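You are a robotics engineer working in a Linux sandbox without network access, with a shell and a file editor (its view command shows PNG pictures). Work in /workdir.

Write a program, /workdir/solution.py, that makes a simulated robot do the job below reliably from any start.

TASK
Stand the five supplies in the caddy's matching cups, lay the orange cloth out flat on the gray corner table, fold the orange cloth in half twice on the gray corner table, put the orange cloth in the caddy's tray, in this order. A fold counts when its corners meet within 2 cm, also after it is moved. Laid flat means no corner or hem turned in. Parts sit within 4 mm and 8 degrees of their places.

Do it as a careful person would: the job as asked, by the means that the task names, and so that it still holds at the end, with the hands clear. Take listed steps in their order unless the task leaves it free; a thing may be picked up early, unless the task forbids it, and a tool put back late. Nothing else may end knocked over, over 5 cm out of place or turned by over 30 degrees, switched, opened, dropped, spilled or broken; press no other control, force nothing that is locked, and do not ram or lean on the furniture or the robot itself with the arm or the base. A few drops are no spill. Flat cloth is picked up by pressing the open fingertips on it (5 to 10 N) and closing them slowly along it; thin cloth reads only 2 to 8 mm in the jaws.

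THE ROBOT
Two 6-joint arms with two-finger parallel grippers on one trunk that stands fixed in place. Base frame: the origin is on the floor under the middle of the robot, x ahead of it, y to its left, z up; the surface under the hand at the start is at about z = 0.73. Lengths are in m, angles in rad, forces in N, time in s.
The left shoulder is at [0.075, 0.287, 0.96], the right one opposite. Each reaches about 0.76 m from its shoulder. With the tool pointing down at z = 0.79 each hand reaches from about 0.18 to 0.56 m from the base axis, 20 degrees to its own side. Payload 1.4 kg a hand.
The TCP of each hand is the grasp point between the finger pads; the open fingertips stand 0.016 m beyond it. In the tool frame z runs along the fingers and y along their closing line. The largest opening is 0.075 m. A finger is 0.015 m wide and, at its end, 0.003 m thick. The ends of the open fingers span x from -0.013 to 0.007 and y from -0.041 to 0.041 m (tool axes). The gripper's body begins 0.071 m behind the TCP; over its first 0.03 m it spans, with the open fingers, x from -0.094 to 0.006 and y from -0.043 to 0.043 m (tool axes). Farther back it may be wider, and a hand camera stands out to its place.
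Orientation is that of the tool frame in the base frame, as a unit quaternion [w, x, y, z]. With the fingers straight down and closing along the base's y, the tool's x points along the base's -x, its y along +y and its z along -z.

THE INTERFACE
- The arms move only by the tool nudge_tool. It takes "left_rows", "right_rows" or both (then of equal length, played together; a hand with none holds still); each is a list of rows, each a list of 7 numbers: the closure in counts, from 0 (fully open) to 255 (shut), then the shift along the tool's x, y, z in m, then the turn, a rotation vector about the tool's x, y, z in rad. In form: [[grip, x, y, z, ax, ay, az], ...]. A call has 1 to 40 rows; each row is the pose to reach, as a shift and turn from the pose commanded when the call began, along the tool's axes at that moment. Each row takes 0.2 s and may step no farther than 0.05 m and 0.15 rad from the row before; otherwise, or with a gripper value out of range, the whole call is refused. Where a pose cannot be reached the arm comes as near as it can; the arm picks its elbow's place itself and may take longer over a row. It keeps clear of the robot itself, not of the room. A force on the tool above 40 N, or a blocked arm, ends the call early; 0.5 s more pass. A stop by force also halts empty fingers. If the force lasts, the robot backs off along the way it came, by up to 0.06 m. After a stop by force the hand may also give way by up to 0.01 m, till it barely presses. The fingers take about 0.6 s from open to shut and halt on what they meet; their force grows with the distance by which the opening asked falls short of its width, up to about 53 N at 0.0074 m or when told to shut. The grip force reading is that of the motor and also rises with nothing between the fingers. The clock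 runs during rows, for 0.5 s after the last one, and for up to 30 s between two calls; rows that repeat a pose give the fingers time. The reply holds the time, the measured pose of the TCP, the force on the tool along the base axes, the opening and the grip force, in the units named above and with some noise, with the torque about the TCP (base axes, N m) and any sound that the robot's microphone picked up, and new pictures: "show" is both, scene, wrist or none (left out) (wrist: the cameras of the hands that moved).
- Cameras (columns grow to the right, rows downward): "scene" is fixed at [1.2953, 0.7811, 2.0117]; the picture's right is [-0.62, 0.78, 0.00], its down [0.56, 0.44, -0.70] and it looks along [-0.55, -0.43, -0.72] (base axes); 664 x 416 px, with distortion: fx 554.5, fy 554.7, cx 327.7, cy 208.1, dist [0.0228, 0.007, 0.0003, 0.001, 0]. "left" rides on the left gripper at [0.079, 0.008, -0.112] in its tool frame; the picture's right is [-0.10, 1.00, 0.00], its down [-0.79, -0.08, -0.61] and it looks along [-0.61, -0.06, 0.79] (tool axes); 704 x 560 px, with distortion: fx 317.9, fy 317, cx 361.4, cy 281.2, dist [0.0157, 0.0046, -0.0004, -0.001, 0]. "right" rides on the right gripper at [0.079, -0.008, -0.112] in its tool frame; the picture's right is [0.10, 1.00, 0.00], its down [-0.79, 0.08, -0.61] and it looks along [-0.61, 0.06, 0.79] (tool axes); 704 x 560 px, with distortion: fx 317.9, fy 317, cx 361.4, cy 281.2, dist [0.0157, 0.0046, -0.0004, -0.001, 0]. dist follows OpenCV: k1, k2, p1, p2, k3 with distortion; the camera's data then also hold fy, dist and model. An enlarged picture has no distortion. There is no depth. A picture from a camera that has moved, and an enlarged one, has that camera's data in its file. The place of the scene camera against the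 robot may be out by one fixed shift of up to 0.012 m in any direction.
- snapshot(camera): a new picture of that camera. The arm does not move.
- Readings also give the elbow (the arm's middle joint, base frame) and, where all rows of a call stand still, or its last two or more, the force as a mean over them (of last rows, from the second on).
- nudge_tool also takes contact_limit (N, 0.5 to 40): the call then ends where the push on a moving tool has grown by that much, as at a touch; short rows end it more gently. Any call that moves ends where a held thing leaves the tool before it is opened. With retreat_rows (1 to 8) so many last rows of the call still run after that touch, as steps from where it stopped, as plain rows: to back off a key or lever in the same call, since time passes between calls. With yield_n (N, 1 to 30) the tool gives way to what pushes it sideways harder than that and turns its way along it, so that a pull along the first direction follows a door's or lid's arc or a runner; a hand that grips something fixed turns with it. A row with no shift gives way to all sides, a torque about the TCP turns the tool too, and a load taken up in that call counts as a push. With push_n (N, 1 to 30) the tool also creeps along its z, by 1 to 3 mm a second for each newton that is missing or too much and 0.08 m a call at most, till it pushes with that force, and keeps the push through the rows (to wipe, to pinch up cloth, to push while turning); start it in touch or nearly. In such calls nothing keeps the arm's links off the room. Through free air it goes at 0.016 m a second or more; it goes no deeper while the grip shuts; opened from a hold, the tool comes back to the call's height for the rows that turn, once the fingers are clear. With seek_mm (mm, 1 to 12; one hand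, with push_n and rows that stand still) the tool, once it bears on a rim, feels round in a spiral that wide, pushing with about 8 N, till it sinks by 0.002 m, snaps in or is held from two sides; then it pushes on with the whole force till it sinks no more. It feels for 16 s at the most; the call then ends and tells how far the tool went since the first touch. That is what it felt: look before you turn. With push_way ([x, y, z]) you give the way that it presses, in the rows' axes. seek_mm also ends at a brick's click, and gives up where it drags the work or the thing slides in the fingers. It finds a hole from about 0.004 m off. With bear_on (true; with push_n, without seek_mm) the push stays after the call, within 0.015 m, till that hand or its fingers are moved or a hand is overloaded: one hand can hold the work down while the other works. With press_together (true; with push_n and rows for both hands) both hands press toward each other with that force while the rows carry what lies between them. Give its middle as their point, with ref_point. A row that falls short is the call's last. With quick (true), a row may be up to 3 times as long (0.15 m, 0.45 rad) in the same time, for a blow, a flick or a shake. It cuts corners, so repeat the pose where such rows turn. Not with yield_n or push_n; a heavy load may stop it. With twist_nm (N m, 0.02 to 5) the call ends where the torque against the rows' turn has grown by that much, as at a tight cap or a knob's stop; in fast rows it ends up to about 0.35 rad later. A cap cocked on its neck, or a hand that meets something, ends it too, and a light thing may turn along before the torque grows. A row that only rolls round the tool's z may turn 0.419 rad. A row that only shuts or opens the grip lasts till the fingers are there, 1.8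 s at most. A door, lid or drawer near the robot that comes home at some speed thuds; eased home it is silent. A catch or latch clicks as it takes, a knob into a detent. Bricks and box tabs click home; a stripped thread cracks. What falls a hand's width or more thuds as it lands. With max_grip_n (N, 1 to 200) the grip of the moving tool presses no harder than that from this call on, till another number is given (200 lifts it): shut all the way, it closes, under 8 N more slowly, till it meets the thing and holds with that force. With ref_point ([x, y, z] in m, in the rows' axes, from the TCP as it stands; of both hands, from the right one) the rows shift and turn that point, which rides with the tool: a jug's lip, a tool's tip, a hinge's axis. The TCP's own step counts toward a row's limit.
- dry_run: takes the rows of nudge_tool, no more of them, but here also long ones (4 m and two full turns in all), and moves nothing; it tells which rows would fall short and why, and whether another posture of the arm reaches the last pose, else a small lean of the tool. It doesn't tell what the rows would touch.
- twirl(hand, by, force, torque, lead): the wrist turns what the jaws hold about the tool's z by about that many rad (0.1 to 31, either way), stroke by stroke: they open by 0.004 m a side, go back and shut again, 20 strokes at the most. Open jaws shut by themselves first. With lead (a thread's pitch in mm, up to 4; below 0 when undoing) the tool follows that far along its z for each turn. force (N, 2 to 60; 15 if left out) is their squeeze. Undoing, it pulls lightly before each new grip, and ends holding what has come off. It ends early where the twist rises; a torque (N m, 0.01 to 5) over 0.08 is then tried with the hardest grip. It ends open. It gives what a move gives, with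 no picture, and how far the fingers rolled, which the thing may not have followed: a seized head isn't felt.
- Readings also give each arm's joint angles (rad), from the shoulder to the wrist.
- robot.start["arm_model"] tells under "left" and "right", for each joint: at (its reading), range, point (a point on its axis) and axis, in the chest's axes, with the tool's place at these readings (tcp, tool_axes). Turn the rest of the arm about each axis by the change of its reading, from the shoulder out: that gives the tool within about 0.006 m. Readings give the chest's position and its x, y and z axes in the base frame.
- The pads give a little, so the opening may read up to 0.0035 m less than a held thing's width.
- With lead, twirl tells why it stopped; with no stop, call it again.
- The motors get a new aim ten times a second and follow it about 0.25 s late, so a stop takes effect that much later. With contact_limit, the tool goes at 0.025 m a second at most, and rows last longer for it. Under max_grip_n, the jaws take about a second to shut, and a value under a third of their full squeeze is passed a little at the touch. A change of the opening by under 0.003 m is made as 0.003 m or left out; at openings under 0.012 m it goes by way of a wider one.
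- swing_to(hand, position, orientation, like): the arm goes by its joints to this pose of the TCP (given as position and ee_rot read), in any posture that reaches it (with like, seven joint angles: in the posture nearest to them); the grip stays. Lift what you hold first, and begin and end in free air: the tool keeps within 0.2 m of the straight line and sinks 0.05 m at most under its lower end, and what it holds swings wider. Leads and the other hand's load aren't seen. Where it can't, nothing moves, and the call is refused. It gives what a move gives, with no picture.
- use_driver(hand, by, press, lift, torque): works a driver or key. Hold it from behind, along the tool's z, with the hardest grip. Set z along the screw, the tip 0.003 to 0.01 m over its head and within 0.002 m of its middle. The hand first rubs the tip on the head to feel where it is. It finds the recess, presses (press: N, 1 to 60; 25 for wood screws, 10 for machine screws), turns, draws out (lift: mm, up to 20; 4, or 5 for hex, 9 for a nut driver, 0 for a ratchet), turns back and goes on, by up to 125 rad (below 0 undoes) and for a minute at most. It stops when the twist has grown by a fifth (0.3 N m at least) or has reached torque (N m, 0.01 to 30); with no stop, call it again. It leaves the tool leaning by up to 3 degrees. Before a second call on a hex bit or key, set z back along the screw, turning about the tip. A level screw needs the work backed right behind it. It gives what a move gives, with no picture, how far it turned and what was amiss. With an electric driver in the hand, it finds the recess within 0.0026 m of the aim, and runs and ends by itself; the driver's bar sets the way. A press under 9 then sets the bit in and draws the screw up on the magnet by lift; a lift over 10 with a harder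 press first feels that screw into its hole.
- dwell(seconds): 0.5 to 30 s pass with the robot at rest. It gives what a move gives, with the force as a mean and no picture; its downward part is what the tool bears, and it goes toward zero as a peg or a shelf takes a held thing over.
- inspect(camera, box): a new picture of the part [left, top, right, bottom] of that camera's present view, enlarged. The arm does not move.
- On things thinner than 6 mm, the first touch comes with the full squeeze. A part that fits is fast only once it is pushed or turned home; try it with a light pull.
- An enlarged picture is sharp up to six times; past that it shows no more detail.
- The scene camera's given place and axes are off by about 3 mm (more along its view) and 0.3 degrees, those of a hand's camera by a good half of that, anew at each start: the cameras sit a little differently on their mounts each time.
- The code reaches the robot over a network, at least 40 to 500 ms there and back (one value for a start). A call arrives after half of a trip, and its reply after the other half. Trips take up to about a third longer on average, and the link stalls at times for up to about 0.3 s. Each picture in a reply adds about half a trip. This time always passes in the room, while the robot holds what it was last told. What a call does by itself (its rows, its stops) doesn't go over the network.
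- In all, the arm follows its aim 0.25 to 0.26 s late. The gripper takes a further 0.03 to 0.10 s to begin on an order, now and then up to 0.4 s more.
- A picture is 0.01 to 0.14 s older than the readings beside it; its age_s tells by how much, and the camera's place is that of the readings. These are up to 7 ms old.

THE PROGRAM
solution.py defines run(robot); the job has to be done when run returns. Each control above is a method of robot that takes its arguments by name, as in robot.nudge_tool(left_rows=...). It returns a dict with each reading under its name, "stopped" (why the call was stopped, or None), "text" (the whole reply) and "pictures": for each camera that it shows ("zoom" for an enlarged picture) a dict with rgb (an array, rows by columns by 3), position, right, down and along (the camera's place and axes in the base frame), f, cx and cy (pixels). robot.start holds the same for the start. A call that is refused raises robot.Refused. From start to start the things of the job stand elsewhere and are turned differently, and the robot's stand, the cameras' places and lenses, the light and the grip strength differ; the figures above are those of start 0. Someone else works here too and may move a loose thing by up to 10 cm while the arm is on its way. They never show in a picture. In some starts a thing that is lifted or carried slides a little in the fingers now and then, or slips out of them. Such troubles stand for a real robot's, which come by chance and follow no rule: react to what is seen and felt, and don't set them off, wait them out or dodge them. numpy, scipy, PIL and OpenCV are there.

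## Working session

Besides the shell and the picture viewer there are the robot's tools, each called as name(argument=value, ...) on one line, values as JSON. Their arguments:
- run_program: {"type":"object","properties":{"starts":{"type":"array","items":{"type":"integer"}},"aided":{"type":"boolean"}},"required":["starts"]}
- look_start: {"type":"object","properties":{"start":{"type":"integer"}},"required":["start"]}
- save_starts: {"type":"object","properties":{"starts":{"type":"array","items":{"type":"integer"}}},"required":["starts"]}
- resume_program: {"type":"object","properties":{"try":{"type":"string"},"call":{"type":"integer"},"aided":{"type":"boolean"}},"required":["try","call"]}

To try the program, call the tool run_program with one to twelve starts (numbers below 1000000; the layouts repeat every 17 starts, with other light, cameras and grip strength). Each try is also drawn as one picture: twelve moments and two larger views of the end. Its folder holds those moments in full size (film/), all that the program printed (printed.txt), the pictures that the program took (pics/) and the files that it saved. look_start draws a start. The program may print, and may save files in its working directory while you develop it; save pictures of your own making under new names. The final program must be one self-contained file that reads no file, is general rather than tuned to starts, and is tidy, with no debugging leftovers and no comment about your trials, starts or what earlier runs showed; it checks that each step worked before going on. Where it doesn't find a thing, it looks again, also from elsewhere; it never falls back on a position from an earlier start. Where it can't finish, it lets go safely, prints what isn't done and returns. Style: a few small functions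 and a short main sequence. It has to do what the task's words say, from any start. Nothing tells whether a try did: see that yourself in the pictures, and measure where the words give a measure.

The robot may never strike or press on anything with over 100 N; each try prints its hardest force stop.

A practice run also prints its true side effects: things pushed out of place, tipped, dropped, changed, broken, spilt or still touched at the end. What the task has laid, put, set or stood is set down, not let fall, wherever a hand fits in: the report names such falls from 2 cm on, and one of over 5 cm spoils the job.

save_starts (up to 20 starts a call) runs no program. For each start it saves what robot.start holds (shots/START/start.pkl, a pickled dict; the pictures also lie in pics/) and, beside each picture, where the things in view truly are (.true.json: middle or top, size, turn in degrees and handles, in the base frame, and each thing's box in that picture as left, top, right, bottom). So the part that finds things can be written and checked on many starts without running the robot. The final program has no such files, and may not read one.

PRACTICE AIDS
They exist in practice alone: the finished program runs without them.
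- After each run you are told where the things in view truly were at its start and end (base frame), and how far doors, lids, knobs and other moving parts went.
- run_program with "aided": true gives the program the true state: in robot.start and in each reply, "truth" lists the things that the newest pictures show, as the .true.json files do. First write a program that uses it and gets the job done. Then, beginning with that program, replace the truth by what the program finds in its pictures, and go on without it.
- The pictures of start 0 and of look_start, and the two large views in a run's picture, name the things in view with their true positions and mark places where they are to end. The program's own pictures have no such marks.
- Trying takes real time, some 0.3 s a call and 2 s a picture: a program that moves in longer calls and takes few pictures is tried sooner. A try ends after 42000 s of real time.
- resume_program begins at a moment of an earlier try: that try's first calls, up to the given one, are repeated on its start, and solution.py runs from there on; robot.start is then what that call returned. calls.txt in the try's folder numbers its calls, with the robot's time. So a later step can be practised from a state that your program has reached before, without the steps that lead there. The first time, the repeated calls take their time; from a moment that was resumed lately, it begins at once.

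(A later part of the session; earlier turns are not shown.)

```bash
cd /workdir && cat src/e_see.py src/f_touch.py
```

```text
# ---------------------------------------------------------------- seeing the cloth

SIDE, CLOTH_CELL = .302, .002


def orange_at(view, points):
    """Whether the view shows cloth at the points; it looks paler the more aslant it is seen."""
    return sample(view.colour('orange'), view.project(points)) > .1 + .45 * unit(view.eye - points)[..., 2]


class Outline:
    """The cloth as the views show it from above. Its corners go round from the near right one to the near left one."""

    def __init__(self, views, z=TABLE + .002):
        grid = plane(z, CLOTH_CELL, (.1, -.5), (.9, .8))
        seen = sum(sample(view.free, view.project(grid)) for view in views)
        orange = sum(orange_at(view, grid) * 1. for view in views) > .49 * np.maximum(seen, 1)
        labels = cv2.connectedComponents(cv2.erode(np.uint8(orange), np.ones((5, 5))))[1]
        steepness = np.max([unit(view.eye - grid)[..., 2] for view in views], 0)  # far-off wood looks orange too
        sizes = np.bincount(labels.ravel(), steepness.ravel() ** 3, 2)[1:] * CLOTH_CELL ** 2
        mask = orange & (cv2.dilate(np.uint8(labels == 1 + sizes.argmax()), np.ones((9, 9))) > 0)
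        self.points, self.area, self.found = grid[mask], mask.sum() * CLOTH_CELL ** 2, sizes.max() > .002
        self.whole = self.found and (seen[cv2.dilate(np.uint8(mask), np.ones((5, 5))) > 0] > 0).all()
        if self.found:
            middle, _, angle = cv2.minAreaRect(np.float32(self.points[:, :2]))
            self.middle, self.yaw = level(middle, z), np.radians((angle + 45) % 90 - 45)
            self.corners = np.array([self.points[np.argmax(self.points @ way(self.yaw + k * np.pi / 4))] for k in (-3, -1, 1, 3)])
            self.ahead = unit(np.array([-1, 1, 1, -1]) @ self.corners)
            self.size = np.ptp(self.points @ turn(self.yaw * UP), axis=0)[:2]
            depth = cv2.distanceTransform(np.uint8(mask), cv2.DIST_L2, 5) * CLOTH_CELL
            self.inner = grid[depth > min(.045, .7 * depth.max())]

    def folded(self, times):
        """Whether it has the shape of the flat cloth folded in half so many times."""
        size = SIDE / np.array([1 + (times > 0), 1 + (times > 1)])
        return (abs(np.sort(self.size) - size - .005) < .03).all() and self.area > .88 * size.prod()


def see_cloth(rig, point):
    """Looks down at the cloth with the left hand, from more places if need be, till all its outline has been seen."""
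    arm, views = rig.left, []
    arm.opening = 0
    for swing, shift in (-.9, 0), (.3, 0), (-.6, -.15), (0, .1), (-1.2, 0), (0, -.3):
        aim = level(point, TABLE) + [0, shift, 0]
        heading = heading_of(aim - arm.shoulder)
        if visit(rig, arm, (look_at(aim, heading + swing * less, tilt, distance, .42)
                            for distance in (.45, .4) for less in (1, .6) for tilt in (.1, .3, -.1, .5, .7))):
            views.append(rig.look(arm))
            cloth = Outline(views)
            if cloth.whole:
                rig.cloth = cloth
                return cloth
            if cloth.found:
                point = cloth.points.mean(0) - [0, shift, 0]
    raise Failed('the cloth was not found')


def corner_in(view, near, outward):
    """The cloth's corner that points `outward` near the given point, as this view shows it; or None."""
    grid = level(near, 0) + plane(TABLE + .003, .001, (-.05, -.05), (.05, .05))
    points = grid[cv2.morphologyEx(np.uint8(orange_at(view, grid)), cv2.MORPH_OPEN, np.ones((3, 3))) > 0]
    if len(points) < 100:
        return None
    corner = points[np.argsort(points @ outward)[-4:]].mean(0)
    clear = sample(view.free, view.project(corner + .002 * unit(outward))[None])[0] and abs(corner - near)[:2].max() < .047
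    return corner if clear else None


def edge_in(view, near, out, offsets):
    """The point on the cloth's edge that faces `out` near the given one, going by lines so far to the left of it."""
    lines = level(near, TABLE + .003) + offsets[:, None, None] * np.cross(UP, out) + np.arange(-.04, .04, .001)[:, None] * out
    beyond = .001 * np.median(orange_at(view, lines).sum(1)) - .04
    if abs(beyond) > .03:
        raise Failed('the cloth has moved')
    return near + beyond * out


def hem_middle(view, ends, out):
    """The middle of the hem whose ends are about here, with the cloth on the side away from `out`."""
    along = unit(ends[1] - ends[0])
    ends = [corner_in(view, end, out + sign * along) for end, sign in zip(ends, (-1, 1))]
    if any(end is None for end in ends):
        raise Failed('the cloth has moved')
    along = unit(ends[1] - ends[0])
    return edge_in(view, np.mean(ends, 0), unit(out - (out @ along) * along), np.r_[-.045:-.024:.005, .025:.046:.005])


# ---------------------------------------------------------------- sliding, pinching and clamping the cloth

HELD = .001  # the least opening with cloth in the jaws


def fingertip(pose):
    return pose[0] + pose[1] @ [np.clip(-.05 * pose[1][2, 0] - .004, -.013, .005), 0, FINGERTIP]


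def tip_at(point, axes, height=0.):
    """The pose that has the fingertips so far above this point of the table."""
    return level(point, TABLE + height) - fingertip((0, axes)), axes


def workable(room, arm, pose, gap, margin):
    """Whether the arm reaches the pose, clear of the things on the table and of the robot's own platform."""
    x, _, z = (pose[0] + np.array([CAMERA, [0, 0, -.15]]) @ pose[1].T).T
    return ((x > .202) | (z > .9)).all() and room.gap(raised(pose, .005)) > gap and arm.reaches(pose, margin)


def stance(room, arm, point, heading, tilt, height=0., twists=(.45,)):
    """The workable pose with the fingertips over the point, with as little more twist and tilt as may be."""
    options = sorted(itertools.product(np.arange(-8, 9) * .15, np.arange(0, .86 + 1.5 * height - tilt, .07)),
                     key=lambda option: abs(option[0]) + .8 * option[1])
    for twist in twists:
        for swing, more in options:
            pose = tip_at(point, hand_axes(heading + swing, tilt + more), height)
            if abs(swing) < twist + .01 and workable(room, arm, pose, .008, .1):
                return pose
    raise Failed('the cloth is out of reach')


def press_on(rig, arm, pose, opening, force):
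    """Presses the open fingertips on the cloth at this pose. Returns the options that keep up the push in a move."""
    arm.opening = opening
    rig.move({arm: arm.route(raised(pose, .025), TABLE + .13)}, step=.04)
    rig.settle({arm: raised(pose, .01)}, .004, 2)
    rig.move({arm: [pose]}, step=.004)
    pressing = dict(push_n=force, push_way=(-UP @ arm.pose[1]).tolist())
    rig.play({arm: [arm.reading] * 4}, **pressing)
    return pressing


def slide_path(rig, cloth, middle, yaw):
    """The left hand's poses that drag the cloth to this place, from a spot where friction also turns it aright."""
    arm, room, shift, spin = rig.left, Room(rig, FULL_OPENING), level(middle - cloth.middle, 0), yaw - cloth.yaw
    pull, offsets = turn(-spin / 2 * UP) @ unit(shift), cloth.inner - cloth.middle
    aside = np.clip(norm(cloth.points - cloth.middle).mean() ** 2 * spin / norm(shift), -.1, .1)
    for less, lead in (1, .07), (1, 0), (.6, 0), (.3, -.05), (0, .1):
        offset = offsets[np.argmin(abs(offsets @ np.cross(pull, UP) - less * aside) + .3 * abs(offsets @ pull - lead))]
        heading, path = heading_of(cloth.middle + offset + shift / 2 - arm.shoulder) - spin / 2, []
        with contextlib.suppress(Failed):
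            for share in np.linspace(0, 1 + .008 / norm(shift), 5):
                chord = share * np.sinc(share * spin / 2 / np.pi) / np.sinc(spin / 2 / np.pi) * turn((share - 1) * spin / 2 * UP) @ shift
                path.append(stance(room, arm, cloth.middle + chord + turn(share * spin * UP) @ offset, heading + share * spin, 0))
            return path
    raise Failed('the cloth is out of reach')


def slide(rig, middle, yaw):
    """Drags the cloth to this place under the left hand's fingertips, and looks where it has come to lie."""
    arm, path = rig.left, slide_path(rig, rig.cloth, middle, yaw)
    pressing = press_on(rig, arm, path[0], FULL_OPENING, 5)
    rig.move({arm: [raised(pose, fingertip(arm.pose)[2] - TABLE) for pose in path[1:]]}, step=.012, **pressing)
    rig.move({arm: [raised(arm.pose, .03), arm.leaned(raised(arm.pose, .1))]}, step=.02)
    see_cloth(rig, middle)


def bring(rig, middle, yaw, within):
    """Slides the cloth till it lies within so much of this place, along x and y."""
    for _ in range(3):
        off, askew = abs(rig.cloth.middle - middle)[:2], abs(rig.cloth.yaw - yaw)
        if (off > within).any() or askew > .22 and norm(off) > .01:
            slide(rig, middle, yaw)


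def pinch(rig, arm, spot, axes, opening, force):
    """Presses the open fingertips on the spot and closes them slowly along the cloth."""
    arm.opening = opening
    rig.move({arm: [tip_at(spot, axes, height) for height in (.035, .018)]}, step=.02)
    rig.settle({arm: tip_at(spot, axes, .014)}, .0025)
    rig.move({arm: [tip_at(spot, axes)]}, step=.004)
    for _ in range(3):
        rig.press([arm], force)
        if not rig.set_fingers([arm], 0, max_grip_n=25)['stopped']:
            rig.press([arm], -force)
            break
        arm.opening = max(arm.width - .004, 0)
    squeeze(rig, arm)


def squeeze(rig, arm):
    rig.set_fingers([arm], 0, 2, max_grip_n=200)
    if arm.width < HELD:
        raise Failed('the fingers missed the cloth')


class Jaw:
    """A hand used like tongs, with the finger on this side of the tool's y axis (1 or -1) underneath the cloth."""

    def __init__(self, rig, arm, side, firmness=.3):
        self.rig, self.arm, self.side = rig, arm, side
        self.options = sorted(itertools.product(np.arange(-13, 14) * .07, (0, .15, .3, -.2), (0, -.1, .1, -.2, .2, .3)),
                              key=lambda o: abs(o[0]) + firmness * (abs(o[1]) + abs(o[2])))

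    def finger(self, opening):
        return np.array([.005, self.side * (max(opening, .003) / 2 + .003), FINGERTIP])

    @property
    def tip(self):
        return self.arm.pose[0] + self.arm.pose[1] @ self.finger(self.arm.width)

    def at(self, point, height, axes):
        """The pose with the lower fingertip so far above the point."""
        return level(point, TABLE + height) - axes @ self.finger(self.arm.opening), axes

    def axes(self, heading, slope, swing=0., roll=0.):
        """The jaws' plane falls by `slope` toward `heading`; the fingers are swung within it and rolled about themselves."""
        plane_axes = turn(heading * UP) @ turn([0, slope, 0]) @ turn(self.side * swing * UP)
        return plane_axes @ [[0, 0, 1], [-self.side, 0, 0], [0, -self.side, 0]] @ turn(roll * UP)

    def pose(self, point, height, heading, slope, swing=0., roll=0.):
        """The workable pose there that is nearest to the one asked for."""
        room = Room(self.rig, self.arm.opening + .005)
        for steeper, less, aside in self.options:
            pose = self.at(point, height, self.axes(heading + aside, slope + steeper, swing * (1 - less), roll))
            if min(slope, .5) <= slope + steeper <= max(slope, 1.65) and workable(room, self.arm, pose, 0, .05):
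                return pose
        raise Failed('the cloth is out of reach')

    def move(self, poses, step):
        self.rig.move({self.arm: poses}, step=step)

    def track(self, opening, rows, rise=0.):
        """The readings that keep the lower fingertip in place, or let it rise, while the fingers go to the opening."""
        tip, axes = self.tip, self.arm.pose[1]
        steps = np.linspace((self.arm.width, 0), (opening, rise), rows + 1)[1:]
        return self.arm.readings_for([(tip + up * UP - axes @ self.finger(width), axes) for width, up in steps])

    def open(self, opening, rows, rise=0.):
        self.rig.play({self.arm: self.track(opening, rows, rise)}, opening)

    def shut(self, rise):
        self.rig.play({self.arm: self.track(.016, 5, rise)}, .016)
        self.rig.set_fingers([self.arm], 0, max_grip_n=25)
        squeeze(self.rig, self.arm)


def scoop(jaw, nose, heading, depth, spot):
    """Clamps a folded edge: the lower fingertip waits on the table before the edge's `nose`, and the left hand,
    pressing on `spot`, slides the cloth `depth` far up the finger, which points toward `heading`."""
    rig, right, left, ahead = jaw.rig, jaw.arm, jaw.rig.left, way(heading)
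    right.opening = .05
    waiting = jaw.pose(nose - .015 * ahead, 0, min(heading, 1.4) if jaw.side > 0 else heading, .68)
    pushing = stance(Room(rig, .05), left, spot, heading + np.pi, .5, .002, (.3,))
    jaw.move(right.route(raised(waiting, .05), TABLE + .17), .045)
    rig.settle({right: raised(waiting, .014)}, .003, 3)
    jaw.move([waiting], .004)
    rig.press([right], 2)
    nose = edge_in(rig.look(right), jaw.tip + .02 * ahead, -ahead, jaw.side * np.arange(0, .025, .005))
    pressing = press_on(rig, left, pushing, .03, 4)
    goal = (fingertip(left.pose) + jaw.tip - nose) @ ahead - depth
    for _ in range(3):
        short = fingertip(left.pose) @ ahead - goal
        if short > .003:
            rig.move({left: [(left.pose[0] - (short + .005) * ahead, left.pose[1])]}, step=.005, **pressing)
    rig.press([right], -2)
    jaw.shut(.006)
    rig.move({left: [raised(left.pose, .02), (left.pose[0] + .03 * ahead + .05 * UP, left.pose[1])]}, step=.02)


def set_free(rig):
    """Lowers whatever the hands hold till it rests, lets go and takes them away."""
    holding_arms = [arm for arm in rig.arms if arm.opening == 0 and arm.width > HELD]
    if holding_arms:
        rig.move({arm: [arm.leaned(tip_at(fingertip(arm.pose), arm.pose[1], .02))] for arm in holding_arms}, step=.01, contact_limit=12)
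    for arm in holding_arms:
        rig.set_fingers([arm], min(arm.width + .025, FULL_OPENING), 3)
    rig.move({arm: [arm.leaned((arm.pose[0] - .04 * arm.pose[1][:, 2], arm.pose[1]))] for arm in rig.arms}, step=.01)
    park(rig, *rig.arms)
```

```bash
cd /workdir && cat src/g_fold.py src/h_main.py
```

```text
# ---------------------------------------------------------------- folding the cloth and putting it away

AHEAD, ASIDE = way(0), way(np.pi / 2)
TRAY = np.array([0, -.035, 0])


def folding_place(rig):
    """Where the flat cloth lies for the first fold: well on the table and just clear of the caddy."""
    origin, axes = rig.caddy
    caddy_left = (origin + box((-PLATE[0], PLATE[0]), (-PLATE[1], PLATE[1]), [0]) @ axes.T)[:, 1].max()
    return np.array([.4, max(caddy_left + .195, .22), TABLE])


def move_together(jaws, stops, step):
    jaws[0].rig.move({jaw.arm: list(poses) for jaw, poses in zip(jaws, zip(*stops))}, step=step)


class FirstFold:
    """Both hands pinch up the ends of the middle line, let the halves hang, and trail them down toward the robot."""
    TILT, HANG, LENGTH = .3, .178, .143

    def __init__(self, rig):
        self.rig, self.jaws = rig, [Jaw(rig, arm, 1, 3) for arm in (rig.right, rig.left)]
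        self.end = folding_place(rig) + [-.015, .005, 0]

    def __call__(self):
        bring(self.rig, folding_place(self.rig), -.15, .03)
        park(self.rig, self.rig.left)
        self.take()
        self.lay()
        self.let_go()

    def take(self):
        """One hand pinches after the other, so that the second finds the pleat that the first has raised."""
        rig, cloth, room = self.rig, self.rig.cloth, Room(self.rig, .05)
        hems, aside, grips, hovers = cloth.corners[[[0, 1], [3, 2]]], np.cross(UP, cloth.ahead), [], []
        for jaw, hem, out in zip(self.jaws, hems, (-aside, aside)):
            over = lambda point, height: stance(room, jaw.arm, point, heading_of(aside), self.TILT, height, (0, .15, .45, 1.2))
            spot, jaw.arm.opening = hem.mean(0) - .018 * out, .04
            grips.append(over(spot, 0)[1])
            hovers.append([over(spot - .08 * grips[-1][:, 2], height) for height in (.19, .07)])
        move_together(self.jaws, zip(*hovers), .04)
        hems[1] += np.outer([.012, -.012], cloth.ahead)  # the first pinch draws these corners in
        for jaw, hem, out, axes, opening, force in zip(self.jaws, hems, (-aside, aside), grips, (.04, .046), (8, 6)):
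            pinch(rig, jaw.arm, hem_middle(rig.look(jaw.arm), hem, out) - .018 * out, axes, opening, force)
        self.swings = [np.arcsin(-axes[2, 0]) for axes in grips]

    def lay(self):
        right, left = (fingertip(jaw.arm.pose) for jaw in self.jaws)
        middle, yaw, half = (right + left) / 2, heading_of(left - right) - np.pi / 2, norm((left - right)[:2]) / 2 - .0005
        start = self.end + (self.LENGTH + .035) * AHEAD

        def poses(point, height, heading, slope):
            return [jaw.pose(point + sign * half * way(heading + np.pi / 2), height, heading, slope, swing)
                    for jaw, sign, swing in zip(self.jaws, (-1, 1), self.swings)]

        lifting = [poses(middle, .09, yaw, 1.48)]
        lifting += [poses(middle + t * (start - middle), self.HANG, (1 - t) * yaw, 1.31 - .35 * t) for t in (0, .33, .67, 1, 1)]
        laying = [poses(self.end + t * self.LENGTH * AHEAD, .01 + t * (self.LENGTH - .024), 0, .7 + .26 * t) for t in (1, .57, .14, 0)]
        move_together(self.jaws, lifting, .025)
        move_together(self.jaws, laying, .015)
        self.rig.settle({jaw.arm: pose for jaw, pose in zip(self.jaws, poses(self.end, .004, 0, .7))}, .004, 1)

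    def let_go(self):
        rig, tips = self.rig, [jaw.tip for jaw in self.jaws]
        rig.play({jaw.arm: jaw.track(.024, 3) for jaw in self.jaws}, .024)
        rig.move({jaw.arm: [jaw.arm.leaned(jaw.at(tip - .025 * AHEAD, tip[2] - TABLE + .0075, jaw.arm.pose[1]))]
                  for jaw, tip in zip(self.jaws, tips)}, step=.005)
        rig.move({arm: [arm.leaned((arm.pose[0] + up * UP, turn(pitch * ASIDE) @ arm.pose[1])) for up, pitch in ((.02, 0), (.11, .3))]
                  for arm in rig.arms}, step=.03)
        park(rig, *rig.arms)


class SecondFold:
    """The strip is laid lengthwise with its folded edge on the right. The right hand lifts its near end by that edge,
    the left one slips a finger under the end and clamps it by the hems, and both turn it over onto the far end."""
    PLACE, INSET, DEPTH, OVERHANG = np.array([.535, .29, TABLE]), .03, .033, .022
    SWING, PITCH, LANE, LEAD, BITE = .38, 1.69, .3, .015, .02
    LANDING = np.array([.01, 0, 0])  # how much farther than its length the clamped corner falls from the fingertip

    def __init__(self, rig):
        self.rig, self.jaws = rig, [Jaw(rig, rig.right, 1), Jaw(rig, rig.left, -1)]
        self.right, self.left = self.jaws

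    def __call__(self):
        self.line_up()
        strip = self.rig.cloth
        self.yaw = heading_of(strip.ahead)
        nose = strip.corners[0] + self.INSET * strip.ahead
        scoop(self.right, nose, self.yaw + np.pi / 2, self.BITE, nose + .008 * strip.ahead + .11 * np.cross(UP, strip.ahead))
        self.clamp()
        self.turn_over()
        self.let_go()

    def line_up(self):
        """Turns the strip by pulling its left end toward the robot, which keeps the layers together, then shifts it."""
        strip = self.rig.cloth
        if strip.size[0] < strip.size[1]:
            radius = .079 * way(strip.yaw + np.pi / 2)
            slide(self.rig, strip.middle - radius + turn((1.5 - strip.yaw) * UP) @ radius, 1.5)
        bring(self.rig, self.PLACE, 0, (.02, .025))
        if not self.rig.cloth.folded(1) or self.rig.cloth.size[0] < self.rig.cloth.size[1]:
            raise Failed('the strip did not turn')
        park(self.rig, self.rig.left)

    def clamp(self):
        rig, right, left, ahead, aside = self.rig, self.right, self.left, way(self.yaw), way(self.yaw + np.pi / 2)
        lifted = right.pose(right.tip - .006 * aside, .05, 1.4, .6, roll=.15)
        right.move([lifted], .01)
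        rig.settle({rig.right: lifted}, .003, 2)
        rig.left.opening, held = .065, right.tip
        left.move([left.pose(held - .06 * ahead + .1 * aside, .1, self.yaw, 1.22, .7),
                   left.pose(held - .065 * ahead + .06 * aside, .04, self.yaw, .84, .7)], .04)
        corner = corner_in(rig.look(rig.left), held - .03 * ahead + .125 * aside, aside - ahead)
        if corner is None:
            raise Failed('the near corner was not seen')
        self.yaw = heading_of(corner - held) - np.pi / 2 - np.arcsin(self.INSET / norm((corner - held)[:2]))
        ahead, aside = way(self.yaw), way(self.yaw + np.pi / 2)
        gate = held - self.INSET * ahead + .029 * aside
        under = lambda point, swing, height=.009: left.pose(point, height, self.yaw, .7, swing)
        left.move([under(gate - .015 * ahead, .79, .022)], .015)
        rig.settle({rig.left: under(gate - .015 * ahead, .79)})
        left.move([under(gate + (self.DEPTH - .004) * ahead, .79)], .006)
        for overhang, swing in (.055, .5), (self.OVERHANG, self.SWING):
            seen = corner_in(rig.look(rig.left), corner, aside - ahead)
            corner = corner if seen is None else seen
            pose = under(corner + self.DEPTH * ahead - overhang * aside, swing)
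            left.move([pose], .008)
        rig.settle({rig.left: pose}, .004, 1)
        self.flap = np.array([(left.tip - corner) @ ahead, (corner - left.tip) @ aside, 0])
        left.shut(.012)
        self.span = (right.tip - left.tip) @ turn(self.yaw * UP)

    def poses(self, point, height, pitch, roll, slope, yaw=0., floor=.022):
        """Both hands' poses with the left fingertip over the point and the end of the strip rolled over so far."""
        offset = self.span[0] * (np.cos(roll) * way(yaw) - np.sin(roll) * UP) + self.LEAD * roll / np.pi * way(yaw)
        offset -= np.sqrt((norm(self.span) - .002) ** 2 - offset @ offset) * way(yaw + np.pi / 2)
        return (self.right.pose(point + offset, max(height + offset[2], floor), 1.4, slope, roll=roll),
                self.left.pose(point, height, yaw, pitch, self.SWING))

    def aim(self):
        """Where the left fingertip belongs, by the far corner as it now lies."""
        seen = corner_in(self.rig.look(self.rig.left), self.far, AHEAD + ASIDE)
        self.far = self.far if seen is None else seen
        return self.far - self.flap - self.LANDING

    def turn_over(self):
        """Draws the strip toward the robot, which straightens it and brings its far end in reach, then folds it over."""
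        lane = lambda x: np.array([x, self.LANE, TABLE])
        drawn = self.poses(lane(.26), .085, 1.43, 1.05, .44)
        move_together(self.jaws, [self.poses(self.left.tip - .02 * AHEAD, .06, .96, .44, .58, self.yaw),
                                  self.poses(lane(.31), .08, 1.22, .79, .49), drawn, drawn,
                                  self.poses(lane(.325), .1, 1.57, 1.66, .44)], .02)
        self.far = lane(.5) + self.flap[1] * ASIDE
        end = self.aim()
        move_together(self.jaws, [self.poses(end - .07 * AHEAD, .085, self.PITCH, 2.36, .56),
                                  self.poses(end - .03 * AHEAD, .05, self.PITCH, 2.88, .73)], .015)
        down = self.poses(self.aim(), .026, self.PITCH, np.pi, .84, floor=.035)
        move_together(self.jaws, [down], .01)
        self.rig.settle({jaw.arm: pose for jaw, pose in zip(self.jaws, down)}, .004, 2)

    def let_go(self):
        """The right hand slips out first; the left one then sets its corner on the far one and lets it fall forward."""
        rig, right, left = self.rig, self.rig.right, self.rig.left
        Jaw(rig, right, -1).open(.022, 3)
        rig.move({right: [(right.pose[0] - .04 * right.pose[1][:, 2], right.pose[1])]}, step=.007)
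        rig.move({right: [right.leaned(raised(right.pose, .1))]}, step=.04)
        for _ in range(2):
            rig.settle({left: self.left.pose(self.aim(), .016, 0, self.PITCH, self.SWING)}, .003, 2)
        self.left.open(.06, 6, .008)
        self.left.move([raised(left.pose, .03), left.leaned(raised(left.pose, .1))], .02)
        park(rig, *rig.arms)


class Stowing:
    """The right hand clamps the packet by its right edge and trails it low over the tray's left wall."""
    DEPTH, HEIGHT = .02, .05

    def __init__(self, rig):
        self.rig, self.jaw = rig, Jaw(rig, rig.right, -1)

    def __call__(self):
        self.line_up()
        packet = self.rig.cloth
        heading, aside = heading_of(packet.ahead) + np.pi / 2, np.cross(UP, packet.ahead)
        across = packet.points[abs((packet.points - packet.middle) @ packet.ahead) < .02] @ aside
        half = packet.middle @ aside - across.min()
        scoop(self.jaw, packet.middle - .009 * packet.ahead - half * aside, heading, self.DEPTH, packet.middle + .035 * aside)
        park(self.rig, self.rig.left)
        self.carry(heading, half)
        self.let_go()

    def line_up(self):
        """Shifts the packet if the right hand has no room between it and the supplies."""
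        rig, packet, room = self.rig, self.rig.cloth, Room(self.rig, .055)
        rig.right.opening, axes = .05, self.jaw.axes(heading_of(packet.ahead) + np.pi / 2, .68)
        for shift in sorted(box((0, -.04, -.08), (0, .03, .06, .09), [0]), key=norm):
            pose = self.jaw.at(packet.middle + shift - .1 * np.cross(UP, packet.ahead), 0, axes)
            if workable(room, rig.right, pose, 0, .05) and room.gap(raised(pose, .02)) > .004:
                bring(rig, packet.middle + shift, packet.yaw, .02)
                break
        park(rig, rig.left)

    def carry(self, heading, half):
        jaw, (origin, axes), start = self.jaw, self.rig.caddy, self.jaw.tip
        self.back = -axes[:, 0]
        end, final = origin + axes @ (TRAY + [half - self.DEPTH - .005, -.014, 0]), heading_of(self.back)
        at = lambda back, height, slope=.61: jaw.pose(end + back * self.back, height, final, slope)
        halfway = jaw.pose((start + end + .19 * self.back) / 2, self.HEIGHT, (heading + final) / 2, .61)
        paths = [jaw.pose(start, self.HEIGHT, heading, .61)], [halfway, at(.19, self.HEIGHT)], [at(.09, self.HEIGHT)], [at(.03, .035), at(0, .014, .79)]
        for path, step in zip(paths, (.012, .02, .015, .012)):
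            jaw.move(path, step)
            self.rig.settle({jaw.arm: path[-1]}, .005, 1)

    def let_go(self):
        jaw, tip, axes = self.jaw, self.jaw.tip, self.jaw.arm.pose[1]
        out = lambda back, up: jaw.at(tip - back * self.back, tip[2] - TABLE + up, axes)
        jaw.open(.04, 4)
        jaw.move([out(.025, .006), out(.045, .018)], .006)
        jaw.move([out(.05, .04), jaw.arm.leaned(out(.05, .15))], .02)


def lay_flat(rig):
    """Draws the cloth wholly onto the table."""
    see_cloth(rig, (.5, .33))
    slide(rig, folding_place(rig), -.15)
    if not rig.cloth.folded(0):
        raise Failed('the cloth does not lie flat')


def fold(rig, how, times):
    """Makes one fold, and tries again as long as the cloth has kept its shape."""
    for _ in range(3):
        try:
            how(rig)()
        except Failed:
            set_free(rig)
        if see_cloth(rig, rig.cloth.middle).folded(times):
            return
        if not rig.cloth.folded(times - 1):
            break
    raise Failed('the fold did not come out right')


def fold_once(rig):
    fold(rig, FirstFold, 1)


def fold_again(rig):
    fold(rig, SecondFold, 2)


def put_in_tray(rig):
    for _ in range(3):
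        view_caddy(rig)
        try:
            Stowing(rig)()
        except Failed:
            set_free(rig)
        packet, (origin, axes) = Outline(view_caddy(rig), TABLE + FLOOR + .01), rig.caddy
        off = abs((packet.middle - origin) @ axes - TRAY)[:2].max() if packet.found else np.inf
        if off < .04:
            return
        park(rig, rig.right)
        if off < .2 or not see_cloth(rig, rig.cloth.middle).folded(2):
            break
    raise Failed('the cloth does not lie in the tray')


# ---------------------------------------------------------------- the job

def find_caddy(rig):
    rig.set_fingers(rig.arms, 0)
    park(rig, *rig.arms)
    for arm in rig.arms:
        calibrate(rig, arm)
        park(rig, arm)


def run(robot):
    rig = Rig(robot)
    steps = [find_caddy, stand_supplies, lay_flat, fold_once, fold_again, put_in_tray]
    try:
        while steps:
            steps[0](rig)
            steps.pop(0)
        park(rig, *rig.arms)
    except (Failed, robot.Refused) as trouble:
        print('Stopped:', trouble)
        with contextlib.suppress(robot.Refused):
            set_free(rig)
    undone = [f'stand the {s.name} in its cup' for s in rig.supplies if not s.done] + [step.__name__.replace('_', ' ') for step in steps]
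    print('Not done: ' + ', '.join(undone) if undone else 'Done.')
```

```bash
cd /workdir && cat dev/exp27.py dev/c.sh dev/mk.sh dev/sub.py; ls dev; cat dev/log2.py
```

```text
stand_supplies=skip_supplies; DBG['cap']=560
_v=START//17
SecondFold.LEAD=(.01,.022)[_v%2]; Stowing.DEPTH=(.016,.021,.026)[_v%3]
# usage: sh dev/c.sh STATE_RUN|- FILES...
cd /workdir; sh dev/mk.sh; S=$1; shift; cat dev/prog.py dev/dbg.py dev/sup.py dev/log2.py > solution.py; [ $S != - ] && python dev/state.py $S >> solution.py; for f in "$@"; do cat dev/$f.py >> solution.py; done; python dev/lint.py solution.py
#!/bin/bash
cd /workdir; cat src/[a-z]_*.py > dev/prog.py
def sub(f,a,b,n=1):
    f=f if '/' in f else __import__('glob').glob(f'/workdir/src/{f}_*.py')[0]
    s=open(f).read(); assert s.count(a)>=1,(f,a); open(f,'w').write(s.replace(a,b) if n==0 else s.replace(a,b,n))
def cut(f,a,b,new):
    f=f if '/' in f else __import__('glob').glob(f'/workdir/src/{f}_*.py')[0]
    s=open(f).read(); i=s.index(a); j=s.index(b,i) if b else len(s); open(f,'w').write(s[:i]+new+s[j:])
b.sh
base17.py
base18.py
base19.py
base20.py
base21.py
base22.py
base23.py
base24.py
bld.sh
c.sh
cal.pkl
core.py
dbg.py
exp1.py
exp10.py
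exp11.py
exp12.py
exp13.py
exp14.py
exp15.py
exp16.py
exp17.py
exp18.py
exp19.py
exp2.py
exp20.py
exp21.py
exp22.py
exp23.py
exp24.py
exp25.py
exp26.py
exp27.py
exp3.py
exp4.py
exp5.py
exp6.py
exp7.py
exp8.py
exp9.py
fit3.pkl
free3.pkl
g1.py
hv.py
lib0.py
lint.py
load.py
log2.py
m1.py
m10.py
m11.py
m12.py
m2.py
m3.py
m4.py
m5.py
m6.py
m7.py
m8.py
m9.py
mk.sh
mock.py
old
ortho.py
prog.py
s1.png
s2.png
sheet.py
sim.py
sim2.py
state.py
sub.py
sup.py
t1.py
t2.py
u1.py
u2.py
u3.py
u4.py
u5.py
u6.py
u7.py
u8.py
u9.py
v1.py
v2.py
v3.py
v4.py
v5.py
w1.py
w2.py
w3.py
w4.py
w5.py
x1.py
x10.py
x11.py
x12.py
x13.py
x14.py
x15.py
x16.py
x17.py
x18.py
x19.py
x2.py
x3.py
x30.py
x31.py
x32.py
x33.py
x34.py
x35.py
x4.py
x5.py
x6.py
x7.py
x8.py
x9.py
y1.py
y2.py
y3.py
y4.py
y5.py
y6.py
z1.py
z2.py
z3.py
z4.py
z5.py
z6.py
z7.py

def corners(rig,name,c,rad=.15):
    t=tr(zoom(rig,c,rad,name),'orange cloth'); DBG['C']=np.array(t['own_corners']) if t else DBG.get('C',np.zeros((4,3))); DBG['top']=t and mm(t['top_z']-TABLE); return DBG['C']
def truth():
    t=tr(DBG['r'],'orange cloth'); return np.array(t['own_corners']) if t else None
def spread(C): return '=%d/%d'%tuple(1e3*max(norm((a-b)[:n]) for a in C for b in C) for n in(3,2))
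def show(rig,name,c,rad=.125):
    C=corners(rig,name,c,rad); m=level(C.mean(0),TABLE); log(name,spread(C),[mm(C[i]-m) for i in(3,0,1,2)],'top',DBG['top']); return C
def around(owner,name,before=None,after=None):
    f=getattr(owner,name) if owner else globals()[name]
    def g(*a,**k):
        before and before(*a,**k)
        try: r=f(*a,**k)
        except Failed as e:
            if DBG.get('e') is not e: log('FAILED in',name,e)
            DBG['e']=e; raise
        after and after(r,*a,**k); return r
    g.__name__=name; setattr(owner,name,g) if owner else globals().__setitem__(name,g)
def _seen(c,rig,p):
    C=truth(); o=''
    if C is not None: o=spread(C) if c.size.max()<.22 else [mm((C[i]-C[j])[:2]) for i,j in((1,2),(0,3))] if c.size.min()<.22 else ''
    log('see',mm(c.size),'a%.0f'%(c.area*1e3),mm(c.middle[:2]),'%.0f'%np.degrees(c.yaw),[n for n in(0,1,2) if c.folded(n)],o)
around(None,'see_cloth',after=_seen)
_mv=Rig.move
def _m(s,paths,*a,**k):
    st=_mv(s,paths,*a,**k)
    if st: log('MOVE',''.join(a.side[0] for a in paths),st[:80])
    return st
Rig.move=_m
_jp=Jaw.pose
def _p(s,point,height,heading,slope,swing=0.,roll=0.):
    r=_jp(s,point,height,heading,slope,swing,roll); want=turn(heading*UP)@turn([0,slope,0])@turn(s.side*swing*UP)@[[0,0,1],[-s.side,0,0],[0,-s.side,0]]@turn(roll*UP); d=norm(turn_of(want.T@r[1]))
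    if d>.02: DBG.setdefault('alt',[]).append(s.arm.side[0]+'%.0f'%np.degrees(d))
    return r
Jaw.pose=_p
alt=lambda:' '.join(DBG.pop('alt',[]))
W=lambda rig:m1([a.width for a in (rig.right,rig.left)])
def near_pair(C,p): return C[np.argsort(norm(C-p))[:2]]
around(None,'slide'); around(None,'pinch'); around(FirstFold,'take',after=lambda r,s:log(' took',W(s.rig),mm(s.swings)))
around(FirstFold,'lay',after=lambda r,s:log(' laid',W(s.rig),alt()))
def _s0(jaw,nose,heading,*a): DBG['scoop']=nose,turn((heading-np.pi/2)*UP); DBG['C0']=corners(jaw.rig,'scoop0',nose+[0,.06,0],.15)
def _s1(r,jaw,nose,heading,*a):
    R=DBG['scoop'][1]; C=corners(jaw.rig,'scoop',nose+[0,.03,0],.1); log(' scoop',W(jaw.rig)[0],'tip',mm((jaw.tip-level(nose,TABLE))@R),'moved',[mm((c-b)@R)[:2] for c,b in zip(C,DBG['C0'])],alt())
around(None,'scoop',_s0,_s1)
def _shut0(s,rise):
    if s.arm.side=='left':
        s.rig.look(s.arm); s.rig.look(s.rig.right); C=corners(s.rig,'traced',s.tip,.1); log(' traced tip',mm(s.tip-[0,0,TABLE]),round(s.arm.push),'A',[mm(a-s.tip) for a in near_pair(C,s.tip)])
    else: s.rig.look(s.arm); s.rig.look(s.rig.left)
around(Jaw,'shut',_shut0)
def _clamp(r,s):
    s.rig.look(s.rig.left); C=corners(s.rig,'clamped',s.left.tip,.1); log(' clamped',W(s.rig),'yaw %.0f'%np.degrees(s.yaw),'flap',mm(s.flap[:2]),'span',mm(s.span),'A',[mm((a-s.left.tip)@turn(s.yaw*UP)) for a in near_pair(C,s.left.tip)],alt())
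around(SecondFold,'clamp',after=_clamp); around(SecondFold,'line_up')
_ci=corner_in
def corner_in(view,near,outward):
    r=_ci(view,near,outward); C=truth()
    if C is not None:
        P=near_pair(C,near if r is None else r); t=P[np.argmax(P@outward)]; DBG.setdefault('ci',[]).append(None if r is None else mm((r-t)[:2]))
    return r
def _aim(r,s):
    C=truth(); C=DBG['C'] if C is None else C; tip=s.left.tip; o=np.argsort(C[:,2])
    log('  aim far',mm(s.far[:2]),'go',mm((r-tip)[:2]),'h',mm(tip[2]-TABLE),'T',[mm(t-tip) for t in C[o[2:]]],'ci',DBG.pop('ci',''),W(s.rig),alt())
around(SecondFold,'aim',after=_aim)
def _down(s): s.rig.look(s.rig.right); corners(s.rig,'down',s.far-[.05,.05,0],.11)
around(SecondFold,'let_go',_down,lambda r,s:show(s.rig,'fold2',s.far-[.07,.07,0])); around(SecondFold,'turn_over')
def _open0(s,opening,rows,*a):
    if s.arm.side=='left':
        C=corners(s.rig,'opening',s.tip,.1); o=np.argsort(C[:,2]); DBG['tip']=s.tip; log('  opening h',mm(s.tip[2]-TABLE),'B',[mm((b-s.tip)[:2]) for b in C[o[:2]]],'T',[mm(t-s.tip) for t in C[o[2:]]])
def _open1(r,s,opening,rows,*a):
    s.rig.look(s.arm)
    if s.arm.side=='left': C=corners(s.rig,'opened',s.tip,.1); log('  opened',[mm(C[i]-level(DBG['tip'],TABLE)) for i in(3,0,1,2)])
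around(Jaw,'open',_open0,_open1)
around(Stowing,'line_up')
def _carry(r,s,*a): s.rig.look(s.rig.right); show(s.rig,'in',s.jaw.tip); log('  ',W(s.rig)[0],alt())
around(Stowing,'carry',after=_carry)
def _tray(r,s):
    o,a=s.rig.caddy; C=show(s.rig,'tray',o+a@TRAY); log(' K',mm((C.mean(0)-o)@a-TRAY))
around(Stowing,'let_go',after=_tray)
for _n in 'lay_flat','fold_once','fold_again','put_in_tray': around(None,_n,after=lambda r,rig,n=_n:log('OK',n))
around(None,'set_free',lambda rig:log('SET FREE',W(rig)))
def skip_supplies(rig):
    for s in rig.supplies: s.done=True
def resumed(robot):
    import base64
    d=pickle.loads(base64.b64decode(STATE)); r=robot.start; DBG['r']=r; robot.start=dict(r,arm_model=d['arm_model']); robot.start.pop('pictures',None)
    rig=Rig(robot); rig.state[:]=d['state']; rig.cov=d['cov']; skip_supplies(rig)
    for a in rig.arms: a.opening=a.width
    return rig
_run=run
def run(robot):
    try: _run(robot)
    except TimeUp: print('time up')

def _pinched(r,s):
    rig=s.rig; o=[]
    for arm in rig.right,rig.left:
        v=rig.look(arm); C=truth(); t=fingertip(arm.pose); out=np.cross(UP,rig.cloth.ahead)*(1 if arm is rig.left else -1)
        E=[_ci(v,t+.018*out+k*.135*rig.cloth.ahead,out+k*rig.cloth.ahead) for k in(-1,1)]; o.append([None if e is None else mm((e-t)[:2]) for e in E])
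    log(' pinched',*o)
around(FirstFold,'take',after=_pinched)
def _laid(s):
    s.rig.look(s.rig.left); C=corners(s.rig,'laid',s.end+[.07,0,0],.2); log(' held',[mm((C[i]-C[j])[:2]) for i,j in((1,2),(0,3))])
around(FirstFold,'let_go',_laid)
around(None,'edge_in',after=lambda r,v,near,out,o:len(o)<8 and log('  gap',mm((r-near)@-out+.02)))
```

```bash
cd /workdir; cat dev/hv.py dev/x35.py
```

```text
"""hv.py cols scale run side t0 t1 [more triples]: hand views with true corners"""
import sys; sys.path.insert(0,'/workdir/dev')
import pickle,numpy as np,cv2,importlib.util as I
import prog as M
def views(run):
    f=open(f'/workdir/runs/{run}/views.pkl','rb')
    while 1:
        try: e=pickle.load(f)
        except EOFError: return
        v=M.View.__new__(M.View); v.__dict__.update(e['view']); a=M.Arm.__new__(M.Arm); a.__dict__.update(e['view']['arm']); v.arm=a
        v.rgb=cv2.imdecode(e['jpg'],1); v.whole=cv2.imdecode(e['whole'],0); v.maps={}; v.free=v.without([]).free
        t=next((t for t in e['truth'] or [] if t['name']=='orange cloth'),None); v.C=np.array(t['own_corners']) if t else None; v.t=e['t']; v.e=e; yield v
def sheet(ims,cols,scale,out='/workdir/dev/s1.png'):
    ims=[cv2.resize(i,None,fx=scale,fy=scale,interpolation=cv2.INTER_AREA) for i in ims]; ims+=[ims[0]*0]*(-len(ims)%cols)
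    cv2.imwrite(out,np.vstack([np.hstack(ims[i:i+cols]) for i in range(0,len(ims),cols)]))
def drawn(v,label):
    im=v.rgb[...,::-1].copy()
    if v.C is not None:
        for p in v.project(v.C): cv2.circle(im,tuple(int(np.clip(x,-9999,9999)) for x in p),3,(255,0,0),1)
    cv2.putText(im,label,(5,25),0,.8,(0,255,255),2); return im
if __name__=='__main__':
    cols,scale=int(sys.argv[1]),float(sys.argv[2]); ims=[]
    for spec in sys.argv[3:]:
        run,side,a,b=spec.split(':'); ims+=[drawn(v,f'{run[-6:]} {v.arm.side} {v.t:.0f}') for v in views(run) if v.arm.side[0] in side and float(a)<=v.t<=float(b)]
    sheet(ims,cols,scale)
import sys; sys.path.insert(0,'/workdir/dev')
from hv import *
for k in range(0,199,18):
  run=f'036_start{k}'; L=open(f'/workdir/runs/{run}/log.txt').read().split('\n'); V=list(views(run))
  G=[l for l in L if 'gap' in l]
  for g in (G[0],G[-1]):
    t=float(g.split()[0]); v=[v for v in V if abs(v.t-t)<.6][0]; a=v.arm; side=1 if a.pose[1][2,1]<0 else -1
    J=M.Jaw(None,a,side); tip=J.tip; ahead=M.unit(M.level(a.pose[1][:,2],0))
    lines=M.level(tip,tip[2])+(side*np.arange(0.005,.03,.005))[:,None,None]*np.cross(M.UP,-ahead)+np.arange(0,.06,.003)[:,None]*ahead
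    sm=cv2.GaussianBlur(v.rgb,(0,0),.7).astype(np.float32)/255; h,s,val=cv2.split(cv2.cvtColor(sm,cv2.COLOR_RGB2HSV))
    h,s,val=cv2.split(cv2.cvtColor(sm/np.median(sm[(s<.25)&(val>.25)],0),cv2.COLOR_RGB2HSV)); P=v.project(lines)
    S=np.median(M.sample(s,P),0); Vv=np.median(M.sample(val,P),0)
    print('%3d %2d z%2d'%(k,side,(tip[2]-.73)*1e3),' '.join('%2d'%(x*100) for x in S),'| v',' '.join('%d'%(x*10) for x in Vv[3:12]))
```

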